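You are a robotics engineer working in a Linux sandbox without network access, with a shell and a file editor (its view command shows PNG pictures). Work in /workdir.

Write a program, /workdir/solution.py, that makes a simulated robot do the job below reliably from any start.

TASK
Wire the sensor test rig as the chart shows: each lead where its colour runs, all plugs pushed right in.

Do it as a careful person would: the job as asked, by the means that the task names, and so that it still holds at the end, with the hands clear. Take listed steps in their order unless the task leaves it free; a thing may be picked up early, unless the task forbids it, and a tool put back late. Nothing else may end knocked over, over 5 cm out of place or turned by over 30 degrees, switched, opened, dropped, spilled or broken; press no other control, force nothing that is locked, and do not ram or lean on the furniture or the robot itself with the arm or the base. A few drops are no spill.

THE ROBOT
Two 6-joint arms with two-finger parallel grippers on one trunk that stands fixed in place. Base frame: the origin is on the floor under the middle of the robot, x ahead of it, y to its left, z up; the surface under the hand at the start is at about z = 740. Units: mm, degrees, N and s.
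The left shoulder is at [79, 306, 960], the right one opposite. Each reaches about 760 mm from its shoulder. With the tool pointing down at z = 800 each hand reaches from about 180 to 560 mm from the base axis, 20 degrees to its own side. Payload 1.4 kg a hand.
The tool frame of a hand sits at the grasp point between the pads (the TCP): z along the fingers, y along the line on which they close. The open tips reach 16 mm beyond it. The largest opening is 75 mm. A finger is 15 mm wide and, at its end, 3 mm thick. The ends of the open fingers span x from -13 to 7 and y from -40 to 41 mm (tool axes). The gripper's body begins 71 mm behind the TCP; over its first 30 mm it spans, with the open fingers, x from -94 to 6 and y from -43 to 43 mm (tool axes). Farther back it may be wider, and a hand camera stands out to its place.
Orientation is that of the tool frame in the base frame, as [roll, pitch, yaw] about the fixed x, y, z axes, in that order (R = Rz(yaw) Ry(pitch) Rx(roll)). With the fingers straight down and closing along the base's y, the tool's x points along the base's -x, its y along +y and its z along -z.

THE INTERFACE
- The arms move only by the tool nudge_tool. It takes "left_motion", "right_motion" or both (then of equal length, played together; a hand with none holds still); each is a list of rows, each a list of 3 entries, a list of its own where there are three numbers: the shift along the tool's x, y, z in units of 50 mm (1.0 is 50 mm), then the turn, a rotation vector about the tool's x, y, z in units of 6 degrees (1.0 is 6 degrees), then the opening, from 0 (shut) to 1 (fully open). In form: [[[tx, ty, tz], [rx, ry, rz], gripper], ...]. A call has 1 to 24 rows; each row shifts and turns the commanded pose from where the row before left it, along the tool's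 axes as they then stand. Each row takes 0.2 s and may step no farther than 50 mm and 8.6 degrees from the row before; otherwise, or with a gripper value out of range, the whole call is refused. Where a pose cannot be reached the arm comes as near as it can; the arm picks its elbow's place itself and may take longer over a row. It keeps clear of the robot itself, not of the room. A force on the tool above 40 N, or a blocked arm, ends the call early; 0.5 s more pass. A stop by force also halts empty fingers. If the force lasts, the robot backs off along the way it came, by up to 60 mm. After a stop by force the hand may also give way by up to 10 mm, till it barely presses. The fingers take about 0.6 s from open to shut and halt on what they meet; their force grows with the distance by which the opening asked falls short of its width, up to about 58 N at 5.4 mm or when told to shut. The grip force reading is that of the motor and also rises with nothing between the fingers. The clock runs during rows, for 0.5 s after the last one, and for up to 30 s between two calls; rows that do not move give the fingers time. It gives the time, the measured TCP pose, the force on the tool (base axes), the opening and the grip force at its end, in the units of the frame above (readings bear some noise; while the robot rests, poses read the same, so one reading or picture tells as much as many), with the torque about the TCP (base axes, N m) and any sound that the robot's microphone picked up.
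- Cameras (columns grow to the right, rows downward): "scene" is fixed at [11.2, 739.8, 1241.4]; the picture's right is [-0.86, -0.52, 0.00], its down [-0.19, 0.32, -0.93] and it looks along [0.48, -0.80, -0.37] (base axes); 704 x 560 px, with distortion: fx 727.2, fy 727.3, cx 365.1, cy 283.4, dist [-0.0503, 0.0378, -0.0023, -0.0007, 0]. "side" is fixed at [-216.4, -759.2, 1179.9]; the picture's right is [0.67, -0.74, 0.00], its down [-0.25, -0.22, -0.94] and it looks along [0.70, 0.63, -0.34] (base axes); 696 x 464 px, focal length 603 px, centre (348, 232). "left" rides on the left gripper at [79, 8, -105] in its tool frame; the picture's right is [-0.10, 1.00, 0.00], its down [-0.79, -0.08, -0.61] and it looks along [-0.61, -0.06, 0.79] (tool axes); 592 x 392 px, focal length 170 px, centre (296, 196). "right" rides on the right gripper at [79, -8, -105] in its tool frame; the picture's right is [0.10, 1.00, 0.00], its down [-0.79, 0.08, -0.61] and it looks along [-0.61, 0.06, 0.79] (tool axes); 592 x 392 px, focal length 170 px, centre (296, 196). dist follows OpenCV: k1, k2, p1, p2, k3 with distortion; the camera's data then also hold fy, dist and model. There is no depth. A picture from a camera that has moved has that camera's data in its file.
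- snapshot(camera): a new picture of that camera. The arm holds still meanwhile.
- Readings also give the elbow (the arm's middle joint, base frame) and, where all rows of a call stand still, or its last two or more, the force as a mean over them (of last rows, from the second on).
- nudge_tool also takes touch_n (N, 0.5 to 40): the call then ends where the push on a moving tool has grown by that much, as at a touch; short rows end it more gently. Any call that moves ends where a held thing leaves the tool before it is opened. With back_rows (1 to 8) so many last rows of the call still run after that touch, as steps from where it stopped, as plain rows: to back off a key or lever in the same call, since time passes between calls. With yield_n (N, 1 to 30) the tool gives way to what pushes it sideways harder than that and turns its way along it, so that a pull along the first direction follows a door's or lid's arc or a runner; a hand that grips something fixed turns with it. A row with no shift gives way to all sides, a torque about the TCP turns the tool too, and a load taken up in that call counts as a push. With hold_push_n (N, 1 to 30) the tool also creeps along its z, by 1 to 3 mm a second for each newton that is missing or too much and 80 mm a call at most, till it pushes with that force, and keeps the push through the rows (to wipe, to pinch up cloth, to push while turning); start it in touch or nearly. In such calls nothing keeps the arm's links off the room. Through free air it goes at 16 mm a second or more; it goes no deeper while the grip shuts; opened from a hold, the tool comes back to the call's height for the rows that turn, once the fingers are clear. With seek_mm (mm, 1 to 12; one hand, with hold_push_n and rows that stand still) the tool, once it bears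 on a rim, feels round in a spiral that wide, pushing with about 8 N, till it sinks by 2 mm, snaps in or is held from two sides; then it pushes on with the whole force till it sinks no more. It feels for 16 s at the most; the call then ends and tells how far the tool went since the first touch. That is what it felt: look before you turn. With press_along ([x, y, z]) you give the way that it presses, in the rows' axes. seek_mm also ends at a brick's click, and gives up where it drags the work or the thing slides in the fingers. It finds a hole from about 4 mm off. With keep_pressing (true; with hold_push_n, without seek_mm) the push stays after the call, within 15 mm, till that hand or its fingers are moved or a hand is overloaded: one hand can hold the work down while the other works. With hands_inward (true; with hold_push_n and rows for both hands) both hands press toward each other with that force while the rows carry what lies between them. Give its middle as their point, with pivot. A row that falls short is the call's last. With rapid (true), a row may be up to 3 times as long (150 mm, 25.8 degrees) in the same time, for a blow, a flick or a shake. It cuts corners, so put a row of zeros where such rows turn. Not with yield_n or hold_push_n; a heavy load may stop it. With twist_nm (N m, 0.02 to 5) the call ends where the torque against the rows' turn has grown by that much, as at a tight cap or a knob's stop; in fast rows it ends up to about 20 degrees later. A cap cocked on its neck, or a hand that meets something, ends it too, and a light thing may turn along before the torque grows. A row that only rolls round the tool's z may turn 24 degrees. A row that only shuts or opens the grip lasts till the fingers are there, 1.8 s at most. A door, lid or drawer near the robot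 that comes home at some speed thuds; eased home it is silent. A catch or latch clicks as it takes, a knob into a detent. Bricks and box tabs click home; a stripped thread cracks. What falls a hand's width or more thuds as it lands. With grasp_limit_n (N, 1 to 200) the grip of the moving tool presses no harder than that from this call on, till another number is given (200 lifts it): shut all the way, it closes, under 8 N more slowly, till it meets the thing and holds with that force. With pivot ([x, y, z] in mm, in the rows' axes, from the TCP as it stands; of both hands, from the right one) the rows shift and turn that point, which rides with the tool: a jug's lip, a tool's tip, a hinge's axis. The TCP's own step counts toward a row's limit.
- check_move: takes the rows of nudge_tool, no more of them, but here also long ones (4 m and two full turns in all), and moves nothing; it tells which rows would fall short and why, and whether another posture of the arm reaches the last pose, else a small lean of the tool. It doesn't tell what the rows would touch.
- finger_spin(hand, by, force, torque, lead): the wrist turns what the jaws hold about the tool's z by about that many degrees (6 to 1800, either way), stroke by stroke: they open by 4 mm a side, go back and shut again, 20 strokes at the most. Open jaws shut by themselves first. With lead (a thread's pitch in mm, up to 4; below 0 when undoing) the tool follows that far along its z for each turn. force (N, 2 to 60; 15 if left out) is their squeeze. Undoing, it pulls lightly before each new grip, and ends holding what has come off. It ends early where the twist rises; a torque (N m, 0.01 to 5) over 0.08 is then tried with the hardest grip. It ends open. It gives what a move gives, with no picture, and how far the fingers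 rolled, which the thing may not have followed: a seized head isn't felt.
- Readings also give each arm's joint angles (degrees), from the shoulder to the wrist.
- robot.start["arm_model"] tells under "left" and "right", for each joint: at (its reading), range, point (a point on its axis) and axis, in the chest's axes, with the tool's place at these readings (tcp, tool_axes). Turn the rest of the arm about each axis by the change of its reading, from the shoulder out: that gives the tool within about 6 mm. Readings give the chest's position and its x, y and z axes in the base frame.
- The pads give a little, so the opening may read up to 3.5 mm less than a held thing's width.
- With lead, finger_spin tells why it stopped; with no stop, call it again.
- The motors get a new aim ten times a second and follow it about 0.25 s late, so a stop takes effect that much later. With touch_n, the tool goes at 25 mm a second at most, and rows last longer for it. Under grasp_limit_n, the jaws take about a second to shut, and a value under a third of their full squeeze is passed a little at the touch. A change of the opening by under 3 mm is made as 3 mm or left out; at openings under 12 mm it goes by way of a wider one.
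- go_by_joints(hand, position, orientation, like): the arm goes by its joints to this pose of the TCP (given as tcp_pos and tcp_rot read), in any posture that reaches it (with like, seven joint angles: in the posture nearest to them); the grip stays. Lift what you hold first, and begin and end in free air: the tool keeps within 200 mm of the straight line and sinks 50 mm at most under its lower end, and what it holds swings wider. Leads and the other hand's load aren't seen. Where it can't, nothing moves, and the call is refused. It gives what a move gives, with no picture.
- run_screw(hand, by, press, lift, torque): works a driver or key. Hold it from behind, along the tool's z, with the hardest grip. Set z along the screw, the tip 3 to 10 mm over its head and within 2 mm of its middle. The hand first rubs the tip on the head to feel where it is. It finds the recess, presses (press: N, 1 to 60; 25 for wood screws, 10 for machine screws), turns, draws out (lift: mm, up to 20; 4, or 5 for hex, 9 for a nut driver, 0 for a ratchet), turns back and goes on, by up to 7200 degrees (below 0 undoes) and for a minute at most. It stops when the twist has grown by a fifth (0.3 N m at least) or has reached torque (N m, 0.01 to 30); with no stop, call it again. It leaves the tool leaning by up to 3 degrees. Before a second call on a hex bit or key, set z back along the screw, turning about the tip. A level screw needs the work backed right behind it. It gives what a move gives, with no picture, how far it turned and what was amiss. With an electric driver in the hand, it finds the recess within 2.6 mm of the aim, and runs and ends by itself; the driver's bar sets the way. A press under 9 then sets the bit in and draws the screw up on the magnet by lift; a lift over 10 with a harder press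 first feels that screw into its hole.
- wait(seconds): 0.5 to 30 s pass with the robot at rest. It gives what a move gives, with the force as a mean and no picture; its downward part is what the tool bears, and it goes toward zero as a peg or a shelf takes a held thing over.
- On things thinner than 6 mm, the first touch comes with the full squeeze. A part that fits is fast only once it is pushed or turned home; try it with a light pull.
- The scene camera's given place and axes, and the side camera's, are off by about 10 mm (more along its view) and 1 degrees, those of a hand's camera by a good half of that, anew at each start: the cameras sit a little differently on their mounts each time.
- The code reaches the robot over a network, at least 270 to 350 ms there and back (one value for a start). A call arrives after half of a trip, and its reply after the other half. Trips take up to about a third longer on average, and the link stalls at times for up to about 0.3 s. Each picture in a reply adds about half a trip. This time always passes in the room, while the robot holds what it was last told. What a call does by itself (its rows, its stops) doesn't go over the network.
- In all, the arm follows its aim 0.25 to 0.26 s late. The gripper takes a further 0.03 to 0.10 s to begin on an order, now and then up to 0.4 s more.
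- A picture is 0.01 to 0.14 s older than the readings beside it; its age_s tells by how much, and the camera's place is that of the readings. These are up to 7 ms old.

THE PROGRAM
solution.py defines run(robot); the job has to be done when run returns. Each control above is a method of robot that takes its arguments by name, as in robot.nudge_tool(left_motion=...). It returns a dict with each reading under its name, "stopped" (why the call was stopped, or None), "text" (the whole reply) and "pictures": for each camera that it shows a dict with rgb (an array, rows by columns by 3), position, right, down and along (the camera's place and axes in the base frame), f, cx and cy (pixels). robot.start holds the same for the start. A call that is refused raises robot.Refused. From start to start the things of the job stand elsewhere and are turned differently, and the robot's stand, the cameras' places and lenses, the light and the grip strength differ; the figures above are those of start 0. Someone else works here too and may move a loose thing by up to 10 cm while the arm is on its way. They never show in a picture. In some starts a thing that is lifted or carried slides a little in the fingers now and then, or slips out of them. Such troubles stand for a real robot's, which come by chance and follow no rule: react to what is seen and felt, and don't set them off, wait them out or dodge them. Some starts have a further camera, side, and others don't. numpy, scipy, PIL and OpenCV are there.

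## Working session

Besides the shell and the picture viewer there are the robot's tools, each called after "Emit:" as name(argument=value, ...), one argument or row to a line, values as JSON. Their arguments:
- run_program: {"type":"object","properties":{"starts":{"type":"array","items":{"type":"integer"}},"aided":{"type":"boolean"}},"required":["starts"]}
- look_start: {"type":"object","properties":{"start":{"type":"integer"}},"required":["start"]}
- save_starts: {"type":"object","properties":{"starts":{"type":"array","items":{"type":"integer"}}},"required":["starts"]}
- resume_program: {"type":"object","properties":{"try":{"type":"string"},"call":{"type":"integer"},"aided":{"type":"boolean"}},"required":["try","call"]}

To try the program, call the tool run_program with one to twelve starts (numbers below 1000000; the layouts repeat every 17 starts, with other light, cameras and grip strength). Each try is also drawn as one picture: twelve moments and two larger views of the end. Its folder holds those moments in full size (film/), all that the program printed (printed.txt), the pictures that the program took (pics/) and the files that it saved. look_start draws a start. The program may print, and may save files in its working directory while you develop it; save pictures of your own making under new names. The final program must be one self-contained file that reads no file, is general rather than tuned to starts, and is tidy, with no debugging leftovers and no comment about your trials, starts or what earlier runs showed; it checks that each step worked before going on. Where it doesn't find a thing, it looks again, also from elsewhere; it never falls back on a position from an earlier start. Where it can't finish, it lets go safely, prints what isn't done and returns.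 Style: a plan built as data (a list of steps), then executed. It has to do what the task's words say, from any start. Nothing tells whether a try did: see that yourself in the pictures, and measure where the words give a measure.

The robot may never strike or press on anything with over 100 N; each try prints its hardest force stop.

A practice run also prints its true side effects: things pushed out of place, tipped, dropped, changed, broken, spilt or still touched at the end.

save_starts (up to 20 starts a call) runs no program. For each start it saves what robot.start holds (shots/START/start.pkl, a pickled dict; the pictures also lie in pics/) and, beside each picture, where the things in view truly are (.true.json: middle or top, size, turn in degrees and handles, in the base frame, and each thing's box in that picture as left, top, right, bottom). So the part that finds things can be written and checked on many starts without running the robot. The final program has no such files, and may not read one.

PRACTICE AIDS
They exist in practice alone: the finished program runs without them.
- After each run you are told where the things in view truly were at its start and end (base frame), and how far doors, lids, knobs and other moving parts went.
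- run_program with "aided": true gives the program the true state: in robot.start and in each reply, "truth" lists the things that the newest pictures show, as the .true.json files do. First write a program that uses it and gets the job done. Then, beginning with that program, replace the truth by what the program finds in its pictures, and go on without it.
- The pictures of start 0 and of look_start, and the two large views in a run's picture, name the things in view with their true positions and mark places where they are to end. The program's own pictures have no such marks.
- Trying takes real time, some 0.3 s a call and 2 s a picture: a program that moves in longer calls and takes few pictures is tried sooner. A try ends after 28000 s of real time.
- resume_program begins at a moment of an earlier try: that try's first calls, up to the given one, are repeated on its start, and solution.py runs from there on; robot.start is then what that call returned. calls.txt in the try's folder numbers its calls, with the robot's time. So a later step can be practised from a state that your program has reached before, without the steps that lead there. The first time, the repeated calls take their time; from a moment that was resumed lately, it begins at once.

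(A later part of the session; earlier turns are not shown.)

```bash
cd /workdir/dev && cat job.py | head -300
```

```text
class Trouble(Exception):
    """A step did not go as it should."""


def first(entry):
    return entry[0]


def at(x, y, z, tilt):
    """A hand's pose with the fingers closing along y and leaning ahead by the tilt."""
    return frame((x, y, z), turn(Y, 180 - tilt))


def shifted(T, x=0.0, y=0.0, z=0.0):
    return frame((x, y, z)) @ T


def grip(tilt):
    """The hand's pose in a plug's frame; a steeper hand stands farther back, to keep off the box."""
    return at(-9 - 0.5 * np.clip(TILT - tilt, 0, 10) * (tilt > 15), 0, 10.3, tilt)


def plate_room(pose):
    """How far the camera of a hand at this pose (base frame) keeps off the plate that carries the arms."""
    x, _, z = apply(pose, (79, 0, -105))
    return np.hypot(max(x - 165, 0), max(z - 837, 0)) - 28


def hand_points(hand, opening):
    hulls = finger_hulls(opening)[:4] + [block((-94, -43, -101), (6, 43, -71)), block((-94, -55, -150), (6, 55, -101)),
                                         hand.mount[:3, 3] + block((-20,) * 3, (20,) * 3)]
    if hand.held is not None:
        hulls.append(apply(hand.held, block((-24, -6.5, -6.5), (PIN_TIP, 6.5, 6.5))))
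    return np.concatenate([(t * hull[:, None] + (1 - t) * hull[None]).reshape(-1, 3)
                           for hull in hulls for t in (0.17, 0.33, 0.5)])


class Arms:
    """Moves the hands in the rig's frame and keeps the estimate up to date from their pictures."""
    OPEN, LANE_X, LANE_Z = 29, -125, 85

    def __init__(self, robot):
        self.robot, self.rig = robot, Estimate()
        self.hands = {name: Hand(name, robot.start) for name in SIDE}
        self.seated, self.out, self.heard = {}, None, ""

    def send(self, hand, aims=(), step=30, still=0):
        """Commands the aims (base frame) one after another; gives the reason if the arm didn't follow."""
        rows = []
        for aim in aims:
            move = inverse(hand.aim) @ aim
            shift, spin = move[:3, 3], rotvec(move[:3, :3])
            n = int(max(1, np.ceil(np.linalg.norm(shift) / step), np.ceil(np.degrees(np.linalg.norm(spin)) / 7)))
            rows += [(rot(-spin * k / n) @ shift / n / 50, np.degrees(spin) / n / 6) for k in range(n)]
            hand.aim = aim
        rows += [(np.zeros(3), np.zeros(3))] * still
        rows = [[shift.tolist(), spin.tolist(), min(1.0, hand.opening / 75)] for shift, spin in rows]
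        for k in range(0, len(rows), 24):
            try:
                reply = self.robot.nudge_tool(**{hand.name + "_motion": rows[k:k + 24]})
            except self.robot.Refused as refusal:
                reason = str(refusal)
            else:
                self.heard += str(reply.get("heard") or "")
                for each in self.hands.values():
                    each.read(reply)
                reason = reply["stopped"] or ("out of reach" in reply["text"] and "out of reach")
            if reason:
                hand.aim, hand.heading = hand.read_pose, np.zeros(6)
                return reason

    def send_joints(self, hand, angles, step):
        return self.send(hand, [hand.chain.forward(q)[0] for q in angles], step)

    def set_opening(self, hand, opening):
        hand.opening = opening
        self.send(hand, still=2)

    def go(self, hand, *goals, step=30):
        """Moves through the goals, leading each joint by its sag and friction."""
        q, angles = hand.link, []
        lag = hand.command() - q
        for goal in goals:
            want = self.rig.joints(hand, goal, q)[0]
            heading = np.where(np.abs(want - q) > 0.02, np.sign(want - q), hand.heading)
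            lag = lag + (heading - hand.heading) / 2 * hand.SLACK
            angles += [q + lag, want + lag] if np.abs(want - q).max() < 12 else [want + lag]
            q, hand.heading = want, heading
        reason = self.send_joints(hand, angles, step)
        if reason:
            raise Trouble(f"the {hand.name} hand didn't get there: {reason}")

    def settle(self, hand, goal, tolerance, tries):
        for _ in range(tries):
            miss = np.abs(difference(goal, self.rig.pose(hand)))
            if (miss[:3] < tolerance).all() and np.degrees(miss[3:]).max() < 1.2:
                break
            self.go(hand, goal, step=10)

    def strain(self, hand, *poses):
        """How awkward the worst pose is: the elbow nearly straight, or the camera near the robot's own plate."""
        worst = 0
        for pose in poses:
            q, miss = self.rig.joints(hand, pose, hand.EASY)
            room = plate_room(hand.chain.forward(q)[0])
            if miss > 0.5 or q[2] < 30 or room < 0 or np.minimum(q - hand.chain.low, hand.chain.high - q).min() < 4:
                return np.inf
            worst = max(worst, max(0, 72 - q[2]) + 6 * max(0, 8 - room))
        return worst

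    def solids(self):
        boxes = [(self.rig.box(name), (-50, -box["half"], 0), (50, box["half"], BOX_TOP))
                 for name, box in BOXES.items()]
        sensor = (self.rig.box("cradle"), (-35, -35, BOX_TOP), (35, 35, BOX_TOP + 14))
        plugs = [(self.rig.socket(*socket), (-40, -7, -7), (0, 7, 7)) for socket in self.seated]
        rail = (np.eye(4), (51, -222, 0), (66, 222, 45))
        return boxes + plugs + [sensor, rail]

    def clearance(self, points):
        chart = (np.eye(4), (110, -260, -20), (250, 260, 300))
        gaps = []
        for pose, low, high in self.solids() + [chart]:
            local = apply(inverse(pose), points)
            gaps.append(np.linalg.norm(local - np.clip(local, low, high), axis=1).min())
        return min(gaps)

    def travel(self, hand, goal):
        """Goes to the goal by the shortest way that is clear, with the other hand parked."""
        if self.out is not hand:
            self.park()
        self.out = hand
        here, points = self.rig.pose(hand), hand_points(hand, max(hand.opening, hand.width))
        ends = [self.clearance(apply(T, points)) for T in (here, goal)]

        def raised(T, z=150):
            return shifted(T, z=max(0, z - T[2, 3]))

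        def lane(T):
            return shifted(raised(T, self.LANE_Z), x=min(0, self.LANE_X - T[0, 3]))

        def clear(way):
            for A, B in zip([here] + way, way + [goal]):
                move = difference(B, A)
                for t in np.linspace(0, 1, 3 + int(apart(A, B) / 15))[1:-1]:
                    T = frame(A[:3, 3] + t * move[:3], rot(t * move[3:]) @ A[:3, :3])
                    need = min(22, ends[0] - 1 + 0.1 * apart(T, here), ends[1] - 1 + 0.1 * apart(T, goal))
                    low = T[2, 3] < 60 and min(apart(T, here), apart(T, goal)) > 45
                    if low or self.clearance(apply(T, points)) < need:
                        return False
            return True

        ways = [[], [raised(here, self.LANE_Z)], [lane(here)], [lane(here), lane(goal)], [raised(here)],
                [raised(here), raised(goal)]]
        if hand.held is not None and apart(here, goal) > 90:
            ways = ways[2:]
        self.go(hand, *next(filter(clear, ways), ways[-1]), goal, step=40 if hand.held is None else 25)

    def park(self):
        """Takes the working hand up and out to its own side."""
        hand, self.out = self.out, None
        if hand is not None:
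            here = self.rig.pose(hand)
            self.go(hand, shifted(here, x=-20, z=max(0, 160 - here[2, 3])), step=40)
            self.send(hand, [hand.rest], step=45)

    def look(self, hand):
        """Takes a picture with the hand's camera and corrects the estimate by it."""
        return self.learn(hand, self.robot.snapshot(camera=hand.name)["pictures"][hand.name])

    def learn(self, hand, data):
        picture = Picture(data, self.rig.pose(hand) @ hand.mount)
        picture.cover(finger_hulls(hand.width), 2, hand.mount)
        picture.fingers = picture.blocked.copy()
        if hand.held is not None:
            picture.cover([apply(hand.held, block((-50, -8, -12), (PIN_TIP, 8, 8)))], 2, hand.mount)
        picture.cover([apply(self.rig.socket(*socket), block((-38, -6.5, -6.5), (0, 6.5, 6.5)))
                       for socket in self.seated], 1)
        picture.whiten()
        picture.located = self.rig.update(hand, picture)
        picture.blocked = picture.fingers.copy()
        picture.cover([apply(pose, block(low, high)) for pose, low, high in self.solids()], 1)
        return picture

    def look_at(self, place):
        """A picture of a place on the board from above, or None where no hand gets there."""
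        side = place[1] + self.rig.x[1]
        for hand in sorted(self.hands.values(), key=lambda hand: -SIDE[hand.name] * side - 100 * (hand is self.out)):
            points = hand_points(hand, self.OPEN)
            for (back, height), aside in itertools.product(((45, 85), (60, 135), (110, 135)), (0, 40, 90)):
                pose = at(place[0] - back, place[1] + aside * SIDE[hand.name], height, 20)
                if self.clearance(apply(pose, points)) > 20 and self.strain(hand, pose) < 35:
                    hand.opening = self.OPEN
                    if hand is not self.out or apart(pose, self.rig.pose(hand)) > 15:
                        self.travel(hand, pose)
                    return self.look(hand)


class Handling(Arms):
    """Finds loose plugs, picks them up and lays them down."""

    def __init__(self, robot):
        super().__init__(robot)
        self.lying = {colour: [] for colour in LEADS}

    def find(self, colour):
        """A loose plug of that colour: looks where one was last seen, then all over the board."""
        loose = 2 - sum(seat.colour == colour for seat in self.seated.values())
        known = sorted((pose[:2, 3] for pose in self.lying[colour]), key=lambda place: abs(place[1]))
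        sweep = [(x, y) for y in (330, 170, 0, -170, -330) for x in (-170, -20 if abs(y) > 250 else -90)]
        sweep.sort(key=lambda place: abs(place[1] - known[0][1]) if known else 0)
        for place in known + sweep:
            picture = self.look_at(place)
            plugs = [pose for _, pose in lying_plugs(picture, colour)[:loose]] if picture else []
            if plugs:
                self.lying[colour] = sorted(plugs, key=lambda pose: abs(pose[1, 3]))
                return self.lying[colour][0]
        raise Trouble(f"no loose {colour} plug is to be seen")

    def grasp(self, hand, plug, hold):
        """Cost and pose for taking a lying plug with that hold, leaning where that gives room or reach."""
        points, best = hand_points(hand, self.OPEN), (np.inf, None)
        for roll in (0, -8, 8, -15, 15):
            for skew in (0, -10, 10, -20, 20):
                cost = 2 * abs(roll) + 3 * abs(skew)
                pose = plug @ frame((0, 0, 0.15 * abs(roll)), turn(Z, skew) @ turn(X, roll)) @ hold
                poses = pose, shifted(pose, z=25)
                if cost < best[0] and min(self.clearance(apply(T, points)) for T in poses) > 9:
                    best = min(best, (cost + self.strain(hand, *poses), pose), key=first)
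                    break
        return best

    def best_roll(self, hand, socket, hold):
        """Cost and angle of the roll about the round pin with which the arm serves the socket best."""
        best = (np.inf, 0)
        for roll in np.array([0, 12, 24, 35]) * -SIDE[hand.name]:
            if 0.4 * abs(roll) < best[0]:
                poses = [self.rig.socket(*socket) @ frame((x, 0, 0), turn(X, roll)) @ hold for x in (-42, -14)]
                best = min(best, (0.4 * abs(roll) + self.strain(hand, *poses), roll), key=first)
        return best

    def choose(self, plug, socket):
        """Hand and hold for taking the plug, and whether that hold serves the socket."""
        direct = (np.inf, None, None)
        for tilt, hand in itertools.product(TILTS, self.hands.values()):
            cost = abs(tilt - TILT) + 4 * (hand is not self.out)
            if cost < direct[0]:
                cost += self.grasp(hand, plug, grip(tilt))[0]
            if cost < direct[0]:
                direct = min(direct, (cost + self.best_roll(hand, socket, grip(tilt))[0], hand, grip(tilt)), key=first)
        if direct[0] < np.inf:
            return direct[1], direct[2], True
        for tilt, flip in ((21, 0), (0, 0), (0, 180), (21, 180), (-20, 0), (-20, 180)):
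            hold = frame((0, 0, 0), turn(Z, flip)) @ grip(tilt)
            cost, hand = min(((self.grasp(hand, plug, hold)[0], hand) for hand in self.hands.values()), key=first)
            if cost < np.inf:
                return hand, hold, False
        raise Trouble("no hand gets at the plug")

    def look_closely(self, hand, colour, plug, hold):
        """The plug's pose as this hand sees it; steps aside where the hand's shadow hides it."""
        pose, points, best = self.grasp(hand, plug, hold)[1], hand_points(hand, self.OPEN), (0, None)
        for k, shift in enumerate(((-4, 0, 31), (-35, 0, 60), (-30, 35, 60), (-30, -35, 60))):
            stand = shifted(pose, *(plug[:3, :3] @ shift))
            if k == 0 or (self.clearance(apply(stand, points)) > 15 and self.strain(hand, stand) < np.inf):
                self.travel(hand, stand)
                seen = [fit for fit in lying_plugs(self.look(hand), colour) if apart(fit[1], plug) < 25]
                best = max([best] + seen, key=first)
                if best[0] > 0.48:
                    break
        if best[1] is None:
            raise Trouble(f"the {colour} plug isn't where it was")
        return best[1]

    def pick(self, hand, colour, plug, hold):
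        hand.opening = self.OPEN
        plug = self.look_closely(hand, colour, plug, hold)
        pose = self.grasp(hand, plug, hold)[1]
        if pose is None:
            raise Trouble(f"the {hand.name} hand doesn't get at the {colour} plug")
        if apart(self.rig.pose(hand), shifted(pose, z=25)) > 18:
            self.travel(hand, shifted(pose, z=25))
        self.settle(hand, shifted(pose, z=14), 2.5, tries=2)
        self.go(hand, shifted(pose, z=2), step=8)
        self.settle(hand, pose, (2.0, 2.0, 1.2), tries=3)
        self.set_opening(hand, 0)
        if not 10 < hand.width < 14.5:
            raise Trouble(f"the fingers didn't shut on the {colour} plug")
        hand.held = inverse(hold)
        hand.held[[0, 2], 3] = apply(inverse(self.rig.pose(hand)), plug[:3, 3])[[0, 2]]
        self.lying[colour] = [each for each in self.lying[colour] if apart(each, plug) > 25]
        self.go(hand, shifted(pose, z=45), step=12)
        self.check_hold(hand)
        self.look(hand)

    def check_hold(self, hand):
        if not 9.5 < hand.width < 15:
            hand.held = None
            raise Trouble("the plug slipped out of the fingers")
```

```bash
cd /workdir/dev && cat job.py | tail -n +301; cat mock.py
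```

```text
    def cord_room(self, picture):
        """A function that tells for points on the board how far off the nearest cord lies."""
        near, far, half = BOARD
        uv = picture.project(np.moveaxis(np.mgrid[near:far:2.0, -half:half:2.0, 2:3], 0, -1)[:, :, 0])
        leads = np.max([likeness(picture, colour) for colour in LEADS], 0)
        cords = picture.sample(uv, cv2.morphologyEx(leads, cv2.MORPH_TOPHAT, np.ones((15, 15)))) > 0.3
        room = 2 * cv2.distanceTransform(cords.astype(np.uint8) ^ 1, cv2.DIST_L2, 3).clip(0, 100)
        room *= np.where(picture.shows(uv), 1, 0.4)
        return lambda points: cv2.remap(room, *((points[None, :, 1::-1] + (half, -near)) / 2).T.astype(np.float32),
                                        cv2.INTER_NEAREST, borderMode=cv2.BORDER_REPLICATE).ravel()

    def free_spot(self, hand, colour, socket, picture):
        """Where to lay the held plug so that it can be taken for the socket: off the cords, in reach."""
        takers = [(each, grip(tilt)) for each in self.hands.values() for tilt in TILTS
                  if self.best_roll(each, socket, grip(tilt))[0] < 60]
        anchors = [self.rig.socket(*each)[:3, 3] for each, seat in self.seated.items() if seat.colour == colour]
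        room, hold, here, spots = self.cord_room(picture), inverse(hand.held), self.rig.pose(hand), []
        for x, y, yaw in np.mgrid[-200:-75:10, -300:301:12, -60:61:15].reshape(3, -1).T:
            plug = frame((x, y, 6.5), turn(Z, yaw))
            crowded = np.maximum(0, (10, 26, 24, 12) - room(apply(plug, np.outer((-35, -12, 0, 22), X)))).sum()
            stretched = sum(max(0, np.linalg.norm(plug[:3, 3] - anchor) - 360) for anchor in anchors)
            cramped = max(0, 12 - plate_room(shifted(plug @ grip(21), *self.rig.x[:3])))
            aside = 0.8 * abs(yaw) + 0.25 * abs(y - here[1, 3]) + 0.2 * abs(x + 135)
            spots.append((6 * crowded + stretched + 15 * cramped + aside, plug))
        points, fitting = hand_points(hand, self.OPEN), []
        for _, plug in sorted(spots, key=first)[:1200]:
            if self.clearance(apply(plug @ hold, points)) > 14 and self.strain(hand, plug @ hold) < 30:
                fitting.append(plug)
                if len(fitting) > 60 or any(self.strain(each, plug @ way) < 20 for each, way in takers):
                    return plug if len(fitting) <= 60 else fitting[0]
        if not fitting:
            raise Trouble("there is no place to lay the plug")
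        return fitting[0]

    def lay_down(self, hand, colour, socket):
        middle = -self.rig.x[1]
        side = np.clip(self.rig.socket(*socket)[1, 3], *sorted((middle, middle + 300 * SIDE[hand.name])))
        self.travel(hand, at(-135, np.clip(side, -200, 200), 140, 12))
        self.check_hold(hand)
        plug = self.free_spot(hand, colour, socket, self.look(hand))
        pose = plug @ inverse(hand.held)
        self.travel(hand, shifted(pose, z=30))
        self.lying[colour].append(plug)
        self.check_hold(hand)
        self.look(hand)
        self.go(hand, shifted(pose, z=4), step=10)
        self.settle(hand, shifted(pose, z=0.5), (8, 8, 1.5), tries=2)
        self.let_go(hand)

    def let_go(self, hand):
        away = (self.rig.pose(hand) @ hand.held)[:3, :3] @ (-4, 0, 45)
        self.set_opening(hand, 24)
        hand.held = None
        self.go(hand, shifted(self.rig.pose(hand), *away), step=12)


class Seat:
    """Puts the plug in a hand into one socket."""

    def __init__(self, arms, hand, colour, socket):
        self.arms, self.rig, self.hand, self.colour, self.socket = arms, arms.rig, hand, colour, socket
        self.hold = inverse(hand.held)
        self.roll = arms.best_roll(hand, socket, self.hold)[1]
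        self.lag, self.offset = np.zeros(6), np.zeros(2)

    def tip(self):
        """The pin's tip in the socket's frame: x is how deep it is in."""
        return apply(inverse(self.rig.socket(*self.socket)) @ self.rig.pose(self.hand) @ self.hand.held, PIN_TIP * X)

    def pose(self, depth, aside=(0, 0)):
        """The hand's pose with the pin's tip at that depth."""
        plug = frame((depth - PIN_TIP, *(self.offset + aside)), turn(X, self.roll))
        return self.rig.socket(*self.socket) @ plug @ self.hold

    def joints(self, depth, aside=(0, 0)):
        return self.rig.joints(self.hand, self.pose(depth, aside))[0]

    def approach(self, depth):
        """Brings the pin to a depth after a run-up, so that each joint arrives moving the way it goes on."""
        hand, goal = self.hand, self.joints(depth)
        way = np.sign(self.joints(depth + 10) - goal)
        self.lag = self.lag + (way - hand.heading) / 2 * hand.SLACK
        back = self.joints(min(depth, -4) - 7) - 1.2 * way
        self.arms.send_joints(hand, [back + (goal - back) * t + self.lag for t in (0, 0, 0.35, 0.65, 0.87, 1)], 25)
        hand.link, hand.heading = hand.q - way * hand.PLAY, way
        self.lag = self.lag + 0.7 * (self.joints(depth if depth < 0 else self.tip()[0]) - hand.link)

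    def press(self, course):
        """Runs through (depth, force, aside): each joint's aim leads by what it bends under that straight push."""
        hand = self.hand
        T, points, axes = hand.chain.forward(hand.q)
        plug = T @ hand.held
        bend = np.degrees(np.cross(axes, apply(plug, PIN_TIP * X) - points) @ plug[:3, 0] / 1000 / hand.STIFFNESS)
        self.arms.send_joints(hand, [self.joints(depth, aside) + self.lag + force * bend
                                     for depth, force, aside in course], 45)

    def feel(self):
        """Rubs the pin on the socket in a small spiral and then leans on it; gives how deep it got."""
        spiral = [(4, 3, (2 + 0.4 * k) * np.array([np.cos(k * np.pi / 3), 0.7 * np.sin(k * np.pi / 3)]))
                  for k in range(12)]
        self.press([(3, 2, (0, 0))] + spiral + [(7, force, (0, 0)) for force in (4, 6, 9, 9)])
        return self.tip()[0]

    def push_home(self):
        """Pushes harder each time, easing off in between, till the plug snaps in."""
        self.arms.heard, eased = "", 9
        for peak in (21, 25, 29):
            forces = np.r_[np.arange(eased + 4, peak, 4), [peak] * 3, np.arange(peak - 5, 0, -5), 0]
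            self.press([(13, force, (0, 0)) for force in forces])
            self.rig.loosen(self.socket[0])
            eased = 0
            if "snap" in self.arms.heard or "click" in self.arms.heard:
                return True
        return False

    def insert(self):
        arms, hand = self.arms, self.hand
        arms.travel(hand, self.pose(-22, (0, 42)))
        arms.check_hold(hand)
        arms.look(hand)
        arms.go(hand, self.pose(-12), step=15)
        self.lag = hand.command() - hand.link
        self.approach(-6)
        arms.look(hand)
        self.approach(-6)
        places = np.mgrid[-6:6.1:0.5, -9:9.1:0.5].reshape(2, -1).T
        odds = (1 + ((places / (1.3, 2.0)) ** 2).sum(1)) ** -1.5
        face, pushes = None, 0
        for _ in range(10):
            arms.check_hold(hand)
            self.offset = places[odds.argmax()]
            self.approach(1)
            touched, depth = self.tip()[1:], self.feel()
            if depth > (2 if face is None else face) + 3:
                if self.push_home():
                    return True
                pushes += 1
            self.press([(min(depth, 4), 4, (0, 0)), (0, 0, (0, 0)), (-8, -3 * (depth > 4), (0, 0)), (-8, 0, (0, 0))])
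            if pushes == 2:
                break
            face = depth if face is None else min(face, depth)
            odds *= 1 - 0.85 * np.exp(-((places - touched) ** 2).sum(1) / 8)
        arms.go(hand, self.pose(-15, (0, 42)), step=12)
        return False

    def standing_out(self, picture):
        """How far the plug stands out of the socket beyond home (mm), or None where none is seen."""
        home = self.rig.socket(*self.socket) @ frame((HOME - PIN_TIP, 0, 0), turn(X, self.roll))
        picture.blocked = picture.fingers
        outline = Outline(picture, likeness(picture, self.colour), home[:3, 3])
        pose = outline.climb(home, [(1, 0, 0, 0, 0, 0), (0, 0.3, 0, 0, 0, 0)], (3, 1, 0.5))[1]
        self.quality = outline.quality(pose)
        return -(inverse(home) @ pose)[0, 3] if self.quality > 0.15 else None

    def push_again(self, gap):
        """Takes hold of a plug that stands out by that gap and pushes it home."""
        arms, hand = self.arms, self.hand
        hand.opening, self.offset = 24, np.zeros(2)
        above = self.pose(HOME - gap - 2, turn(X, self.roll)[1:, 2] * 30)
        arms.travel(hand, above)
        arms.look(hand)
        arms.settle(hand, above, 3, tries=2)
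        arms.settle(hand, self.pose(HOME - gap - 1), 1.5, tries=4)
        arms.set_opening(hand, 0)
        hand.held, self.lag = inverse(self.hold), hand.command() - hand.link
        arms.check_hold(hand)
        self.press([(10, force, (0, 0)) for force in (4, 9)])
        self.push_home()
        arms.let_go(hand)


class Job(Handling):
    """The steps of the plan."""
    ATTEMPTS = 7

    def survey(self):
        """Finds each camera's place on its hand, the rig and the leads."""
        for hand in self.hands.values():
            hand.opening = self.OPEN
            self.send(hand, [hand.rest], step=45)
        for name in ("right", "left"):
            self.park()
            self.calibrate(self.hands[name])
            picture = self.look_at((0, 300 * SIDE[name]))
            for colour in LEADS if picture else ():
                self.lying[colour] += [pose for _, pose in lying_plugs(picture, colour)]

    def calibrate(self, hand):
        start, nominal = self.robot.start, hand.mount
        shots = [(Picture(start["pictures"][hand.name], None), start[hand.name + "_gripper_width"])]
        for x, y, z, tilt in ((310, 130, 930, 25), (330, 40, 920, 15), (300, 230, 940, 30), (380, 100, 930, 10)):
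            self.send(hand, [at(x, y * SIDE[hand.name], z, tilt)], step=45)
            data = self.robot.snapshot(camera=hand.name)["pictures"][hand.name]
            shots.append((Picture(data, None), hand.width))
            hand.mount, quality = fit_mount(nominal, shots)
            if quality > 0.5 and self.learn(hand, data).located:
                self.out = hand
                return
        self.send(hand, [hand.rest], step=45)
        raise Trouble(f"the {hand.name} hand's camera doesn't find the rig")

    def connect(self, colour, socket):
        """Puts a loose plug of that colour into the socket and pushes it home."""
        reason = "it wouldn't go in"
        for _ in range(self.ATTEMPTS):
            try:
                plug = self.find(colour)
                hand, hold, direct = self.choose(plug, socket)
                self.pick(hand, colour, plug, hold)
                seat = Seat(self, hand, colour, socket)
                if direct and seat.insert():
                    self.seated[socket] = seat
                    self.let_go(hand)
                else:
                    self.lay_down(hand, colour, socket)
            except Trouble as trouble:
                reason = trouble
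                self.recover(colour, socket, trouble)
            if socket in self.seated:
                return
        raise Trouble(f"the {colour} plug for {' '.join(socket)}: {reason}")

    def recover(self, colour, socket, trouble):
        """Gets the working hand free and empty again."""
        hand = self.out
        try:
            if hand.held is None:
                self.set_opening(hand, self.OPEN)
            here = self.rig.pose(hand)
            self.go(hand, shifted(here, z=max(5, 75 - here[2, 3])), step=15)
            if hand.held is not None:
                self.lay_down(hand, colour, socket)
        except Trouble:
            pass

    def inspect(self, box):
        """Looks at a box's sockets from above and redoes any plug that is missing or stands out."""
        for aside in (0, 60):
            picture = self.look_at((30, BOXES[box]["y"] + aside))
            for socket, seat in self.seated.items():
                if socket[0] == box:
                    seat.standing_out(picture)


LEADS = {
    "black": (("supply", "0V"), ("cradle", "0V")),
    "yellow": (("cradle", "+3V"), ("meter", "OUT")),
    "blue": (("cradle", "WAKE"), ("supply", "WAKE")),
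    "red": (("supply", "+3V"), ("meter", "IN")),
}
PLAN = ([("survey",)] + [("connect", colour, socket) for colour, ends in LEADS.items() for socket in ends]
        + [("inspect", box) for box in BOXES] + [("park",)])


def run(robot):
    job = Job(robot)
    for name, *arguments in PLAN:
        try:
            getattr(job, name)(*arguments)
        except Trouble as trouble:
            print("not done:", trouble)
import prog as P, pickle, sys, time
from prog import *
lay={0:(460,-160),1:(463,-175),2:(460,-10),3:(510,40),4:(461,-93),5:(409,-22),7:(410,-160),8:(558,-72),9:(410,-110),11:(460,-47),16:(510,-60),55:(397,-22)}
class Fake:
    Refused=RuntimeError
    def __init__(s,k):
        s.start=pickle.load(open('../shots/2/start.pkl','rb'));s.h={n:Hand(n,s.start) for n in SIDE};s.reply=dict(s.start);s.t=0;s.calls=0;s.bad=[];s.minc=99
    def nudge_tool(s,**kw):
        (k,rows),=kw.items();n=k.split('_')[0];h=s.h[n];s.t+=0.95+0.2*len(rows);s.calls+=1
        pts=hand_points(s.job.hands[n],max(12,rows[0][2]*75))
        for sh,sp,g in rows:
            assert np.linalg.norm(sh)<=1 and np.linalg.norm(sp)*6<=8.6
            h.aim=h.aim@frame(np.array(sh)*50,rot(np.radians(np.array(sp)*6)));h.q,m=h.chain.solve(h.aim,h.q)
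            T=h.chain.forward(h.q)[0];c=apply(T,(79,0,-105))
            if m>1: s.bad.append(('reach',s.calls,round(m)))
            if c[0]<193 and c[2]<865: s.bad.append(('plate',s.calls))
            G=shifted(T,*-s.job.rig.x[:3]);cl=s.job.clearance(apply(G,pts))
            if cl<5 and not(-100<G[0,3]<-60 and abs(G[1,3])<200): s.bad.append(('hit',s.calls,round(cl),G[:3,3].round().tolist()))
        s.reply.update({n+'_tcp_pos':T[:3,3],n+'_tcp_rot':Rotation.from_matrix(T[:3,:3]).as_euler('xyz',degrees=True),n+'_joint angles':np.insert(h.q,2,0),n+'_gripper_width':max(12,g*75),'stopped':None,'text':''})
        return s.reply
Hand.SLACK=Hand.SLACK*0;Hand.PLAY=Hand.PLAY*0
for k in ([int(a) for a in sys.argv[1:]] or lay):
    r=Fake(k);J=Job(r);r.job=J;J.rig.x[:]=0;J.rig.x[:3]=*lay[k],751
    loose={c:[frame((15,y,6.5)) for y in ys] for c,ys in dict(red=(375,335),black=(295,255),yellow=(-255,-295),blue=(-335,-375)).items()}
    J.lying={c:list(v) for c,v in loose.items()};log=[]
    def look(hand):
        r.t+=0.7;p=Picture(dict(rgb=np.full((392,592,3),160,np.uint8),f=170,cx=296,cy=196),J.rig.pose(hand)@hand.mount);p.cover(finger_hulls(hand.width),2,hand.mount);p.located=True;p.fingers=p.blocked;return p
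    J.look=look
    P.lying_plugs=lambda p,c:[(0.6,T) for T in loose[c] if p.shows(p.project(T[:3,3][None]))[0] and apart(T,p.pose)<360]
    Seat.feel=lambda s:(J.go(s.hand,s.pose(15)),log.append('r%d/e%d'%(s.roll,s.hand.q[2])),9)[2];Seat.push_home=lambda *a:True;Seat.standing_out=lambda *a:0
    pk,ld=J.pick,J.lay_down
    def pick(h,c,plug,hold): pk(h,c,plug,hold);loose[c]=[T for T in loose[c] if apart(T,plug)>10];log.append('%s%s%d/l%d/e%d'%(c[:3],h.name[0].upper(),round(np.degrees(np.arcsin(hold[0,2]))),round(np.degrees(np.arcsin(J.rig.pose(h)[2,1]))),h.q[2]))
    def lay_down(h,c,s): ld(h,c,s);loose[c].append(J.lying[c][-1]);log.append('lay(%d,%d,%d)'%(*loose[c][-1][:2,3],yaw_of(loose[c][-1])))
    rec=J.recover
    J.pick,J.lay_down,J.recover=pick,lay_down,lambda c,s,e:(log.append('!'+str(e)),rec(c,s,e))
    for n,h in J.hands.items(): J.send(h,[h.rest])
    t0=time.time()
    for name,*a in PLAN[1:]:
        try: getattr(J,name)(*a)
        except Trouble as e: log.append('FAIL '+str(e))
    print(k,' '.join(log),'| t %.0f calls %d cpu %.0f'%(r.t,r.calls,time.time()-t0),r.bad[:6],flush=True)
```

Emit:
run_program(
  starts=[1,5,8,3],
  aided=true,
)

```text
start 1: the program ran to its end; ended at 367 s after 207 calls; force stops 0; side effects: none; picture: runs/010_start1/film.png
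truly, at the start (base frame, mm): red test lead middle [330.0, 179.0, 754.0]; red test plug middle [475.0, 200.0, 757.0], turned 91.0 degrees; red test plug middle [475.0, 160.0, 757.0], turned 91.0 degrees; black test lead middle [331.0, 98.0, 754.0]; black test plug middle [476.0, 120.0, 757.0], turned 91.0 degrees; black test plug middle [476.0, 80.0, 757.0], turned 91.0 degrees; yellow test lead middle [339.0, -452.0, 754.0]; yellow test plug middle [483.0, -430.0, 757.0], turned 91.0 degrees; yellow test plug middle [484.0, -470.0, 757.0], turned 91.0 degrees; blue test lead middle [340.0, -532.0, 754.0]; blue test plug middle [485.0, -510.0, 757.0], turned 91.0 degrees; blue test plug middle [485.0, -550.0, 757.0], turned 91.0 degrees; sensor cradle middle [464.0, -320.0, 800.0], turned -89.0 degrees
truly, at the end (base frame, mm): red test lead middle [266.0, -100.0, 765.0]; red test plug middle [402.0, -156.0, 783.0], turned 91.0 degrees; red test plug middle [400.0, -71.0, 783.0], turned 91.0 degrees; black test lead middle [301.0, -177.0, 763.0]; black test plug middle [404.0, -320.0, 783.0], turned 90.0 degrees; black test plug middle [400.0, -31.0, 783.0], turned 92.0 degrees; yellow test lead middle [268.0, -252.0, 762.0]; yellow test plug middle [403.0, -280.0, 783.0], turned 90.0 degrees; yellow test plug middle [402.0, -196.0, 783.0], turned 91.0 degrees; blue test lead middle [317.0, -177.0, 773.0]; blue test plug middle [404.0, -360.0, 783.0], turned 90.0 degrees; blue test plug middle [399.0, 9.0, 783.0], turned 92.0 degrees; sensor cradle middle [466.0, -319.0, 800.0], turned -89.0 degrees; grey parts board middle [368.0, -176.0, 768.0], turned -89.0 degrees; current meter middle [464.0, -175.0, 793.0], turned -89.0 degrees

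start 5: the program ran to its end; ended at 551 s after 264 calls; force stops 0; side effects: none; picture: runs/010_start5/film.png
truly, at the start (base frame, mm): red test lead middle [275.0, 331.0, 754.0]; red test plug middle [420.0, 353.0, 757.0], turned 91.0 degrees; red test plug middle [421.0, 313.0, 757.0], turned 91.0 degrees; black test lead middle [277.0, 251.0, 754.0]; black test plug middle [421.0, 273.0, 757.0], turned 91.0 degrees; black test plug middle [422.0, 233.0, 757.0], turned 91.0 degrees; yellow test lead middle [286.0, -299.0, 754.0]; yellow test plug middle [431.0, -277.0, 757.0], turned 91.0 degrees; yellow test plug middle [432.0, -317.0, 757.0], turned 91.0 degrees; blue test lead middle [288.0, -379.0, 754.0]; blue test plug middle [432.0, -357.0, 757.0], turned 91.0 degrees; blue test plug middle [433.0, -397.0, 757.0], turned 91.0 degrees; sensor cradle middle [412.0, -167.0, 800.0], turned -89.0 degrees; bench supply middle [407.0, 123.0, 793.0], turned -89.0 degrees; current meter middle [409.0, -22.0, 793.0], turned -89.0 degrees; grey parts board middle [314.0, -24.0, 768.0], turned -89.0 degrees
truly, at the end (base frame, mm): red test lead middle [234.0, 63.0, 765.0]; red test plug middle [366.0, 0.0, 783.0], turned 90.0 degrees; red test plug middle [367.0, 84.0, 783.0], turned 90.0 degrees; black test lead middle [264.0, -18.0, 764.0]; black test plug middle [363.0, -163.0, 783.0], turned 88.0 degrees; black test plug middle [367.0, 124.0, 783.0], turned 90.0 degrees; yellow test lead middle [228.0, -71.0, 762.0]; yellow test plug middle [365.0, -123.0, 783.0], turned 89.0 degrees; yellow test plug middle [366.0, -39.0, 783.0], turned 89.0 degrees; blue test lead middle [275.0, -19.0, 773.0]; blue test plug middle [363.0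, -203.0, 783.0], turned 88.0 degrees; blue test plug middle [368.0, 164.0, 783.0], turned 90.0 degrees; sensor cradle middle [427.0, -164.0, 800.0], turned -91.0 degrees; bench supply middle [430.0, 124.0, 793.0], turned -90.0 degrees

start 8: the program ran to its end; ended at 368 s after 201 calls; force stops 0; side effects: none; picture: runs/010_start8/film.png
truly, at the start (base frame, mm): red test lead middle [425.0, 281.0, 754.0]; red test plug middle [570.0, 303.0, 757.0], turned 91.0 degrees; red test plug middle [570.0, 263.0, 757.0], turned 91.0 degrees; black test lead middle [426.0, 201.0, 754.0]; black test plug middle [571.0, 223.0, 757.0], turned 91.0 degrees; black test plug middle [572.0, 183.0, 757.0], turned 91.0 degrees; yellow test lead middle [436.0, -349.0, 754.0]; yellow test plug middle [580.0, -327.0, 757.0], turned 91.0 degrees; yellow test plug middle [581.0, -367.0, 757.0], turned 91.0 degrees; blue test lead middle [437.0, -429.0, 754.0]; blue test plug middle [582.0, -407.0, 757.0], turned 91.0 degrees; blue test plug middle [582.0, -447.0, 757.0], turned 91.0 degrees
truly, at the end (base frame, mm): red test lead middle [363.0, 6.0, 764.0]; red test plug middle [497.0, -53.0, 783.0], turned 91.0 degrees; red test plug middle [496.0, 32.0, 783.0], turned 91.0 degrees; black test lead middle [397.0, -74.0, 763.0]; black test plug middle [500.0, -217.0, 783.0], turned 90.0 degrees; black test plug middle [495.0, 72.0, 783.0], turned 92.0 degrees; yellow test lead middle [361.0, -142.0, 762.0]; yellow test plug middle [499.0, -177.0, 783.0], turned 91.0 degrees; yellow test plug middle [498.0, -93.0, 783.0], turned 91.0 degrees; blue test lead middle [417.0, -74.0, 773.0]; blue test plug middle [501.0, -257.0, 783.0], turned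 90.0 degrees; blue test plug middle [493.0, 111.0, 783.0], turned 92.0 degrees; sensor cradle middle [563.0, -216.0, 800.0], turned -89.0 degrees

start 3: the program ran to its end; ended at 484 s after 257 calls; force stops 1, the hardest at 40 N; side effects: none; picture: runs/010_start3/film.png
truly, at the start (base frame, mm): red test lead middle [382.0, 395.0, 754.0]; red test plug middle [527.0, 415.0, 757.0], turned 90.0 degrees; red test plug middle [527.0, 375.0, 757.0], turned 90.0 degrees; black test lead middle [382.0, 315.0, 754.0]; black test plug middle [527.0, 335.0, 757.0], turned 90.0 degrees; black test plug middle [527.0, 295.0, 757.0], turned 90.0 degrees; yellow test lead middle [383.0, -235.0, 754.0]; yellow test plug middle [528.0, -215.0, 757.0], turned 90.0 degrees; yellow test plug middle [528.0, -255.0, 757.0], turned 90.0 degrees; blue test lead middle [382.0, -315.0, 754.0]; blue test plug middle [528.0, -295.0, 757.0], turned 90.0 degrees; blue test plug middle [528.0, -335.0, 757.0], turned 90.0 degrees; bench supply middle [510.0, 185.0, 793.0], turned -90.0 degrees
truly, at the end (base frame, mm): red test lead middle [314.0, 114.0, 766.0]; red test plug middle [451.0, 60.0, 783.0], turned 90.0 degrees; red test plug middle [449.0, 140.0, 783.0], turned 93.0 degrees; black test lead middle [347.0, 37.0, 763.0]; black test plug middle [450.0, -103.0, 783.0], turned 89.0 degrees; black test plug middle [447.0, 179.0, 783.0], turned 94.0 degrees; yellow test lead middle [314.0, -33.0, 763.0]; yellow test plug middle [450.0, -64.0, 783.0], turned 89.0 degrees; yellow test plug middle [451.0, 20.0, 783.0], turned 90.0 degrees; blue test lead middle [368.0, 37.0, 773.0]; blue test plug middle [450.0, -144.0, 783.0], turned 89.0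 degrees; blue test plug middle [444.0, 219.0, 783.0], turned 10.0 degrees; bench supply middle [509.0, 183.0, 793.0], turned -87.0 degrees; sensor cradle middle [513.0, -104.0, 800.0], turned -90.0 degrees
```

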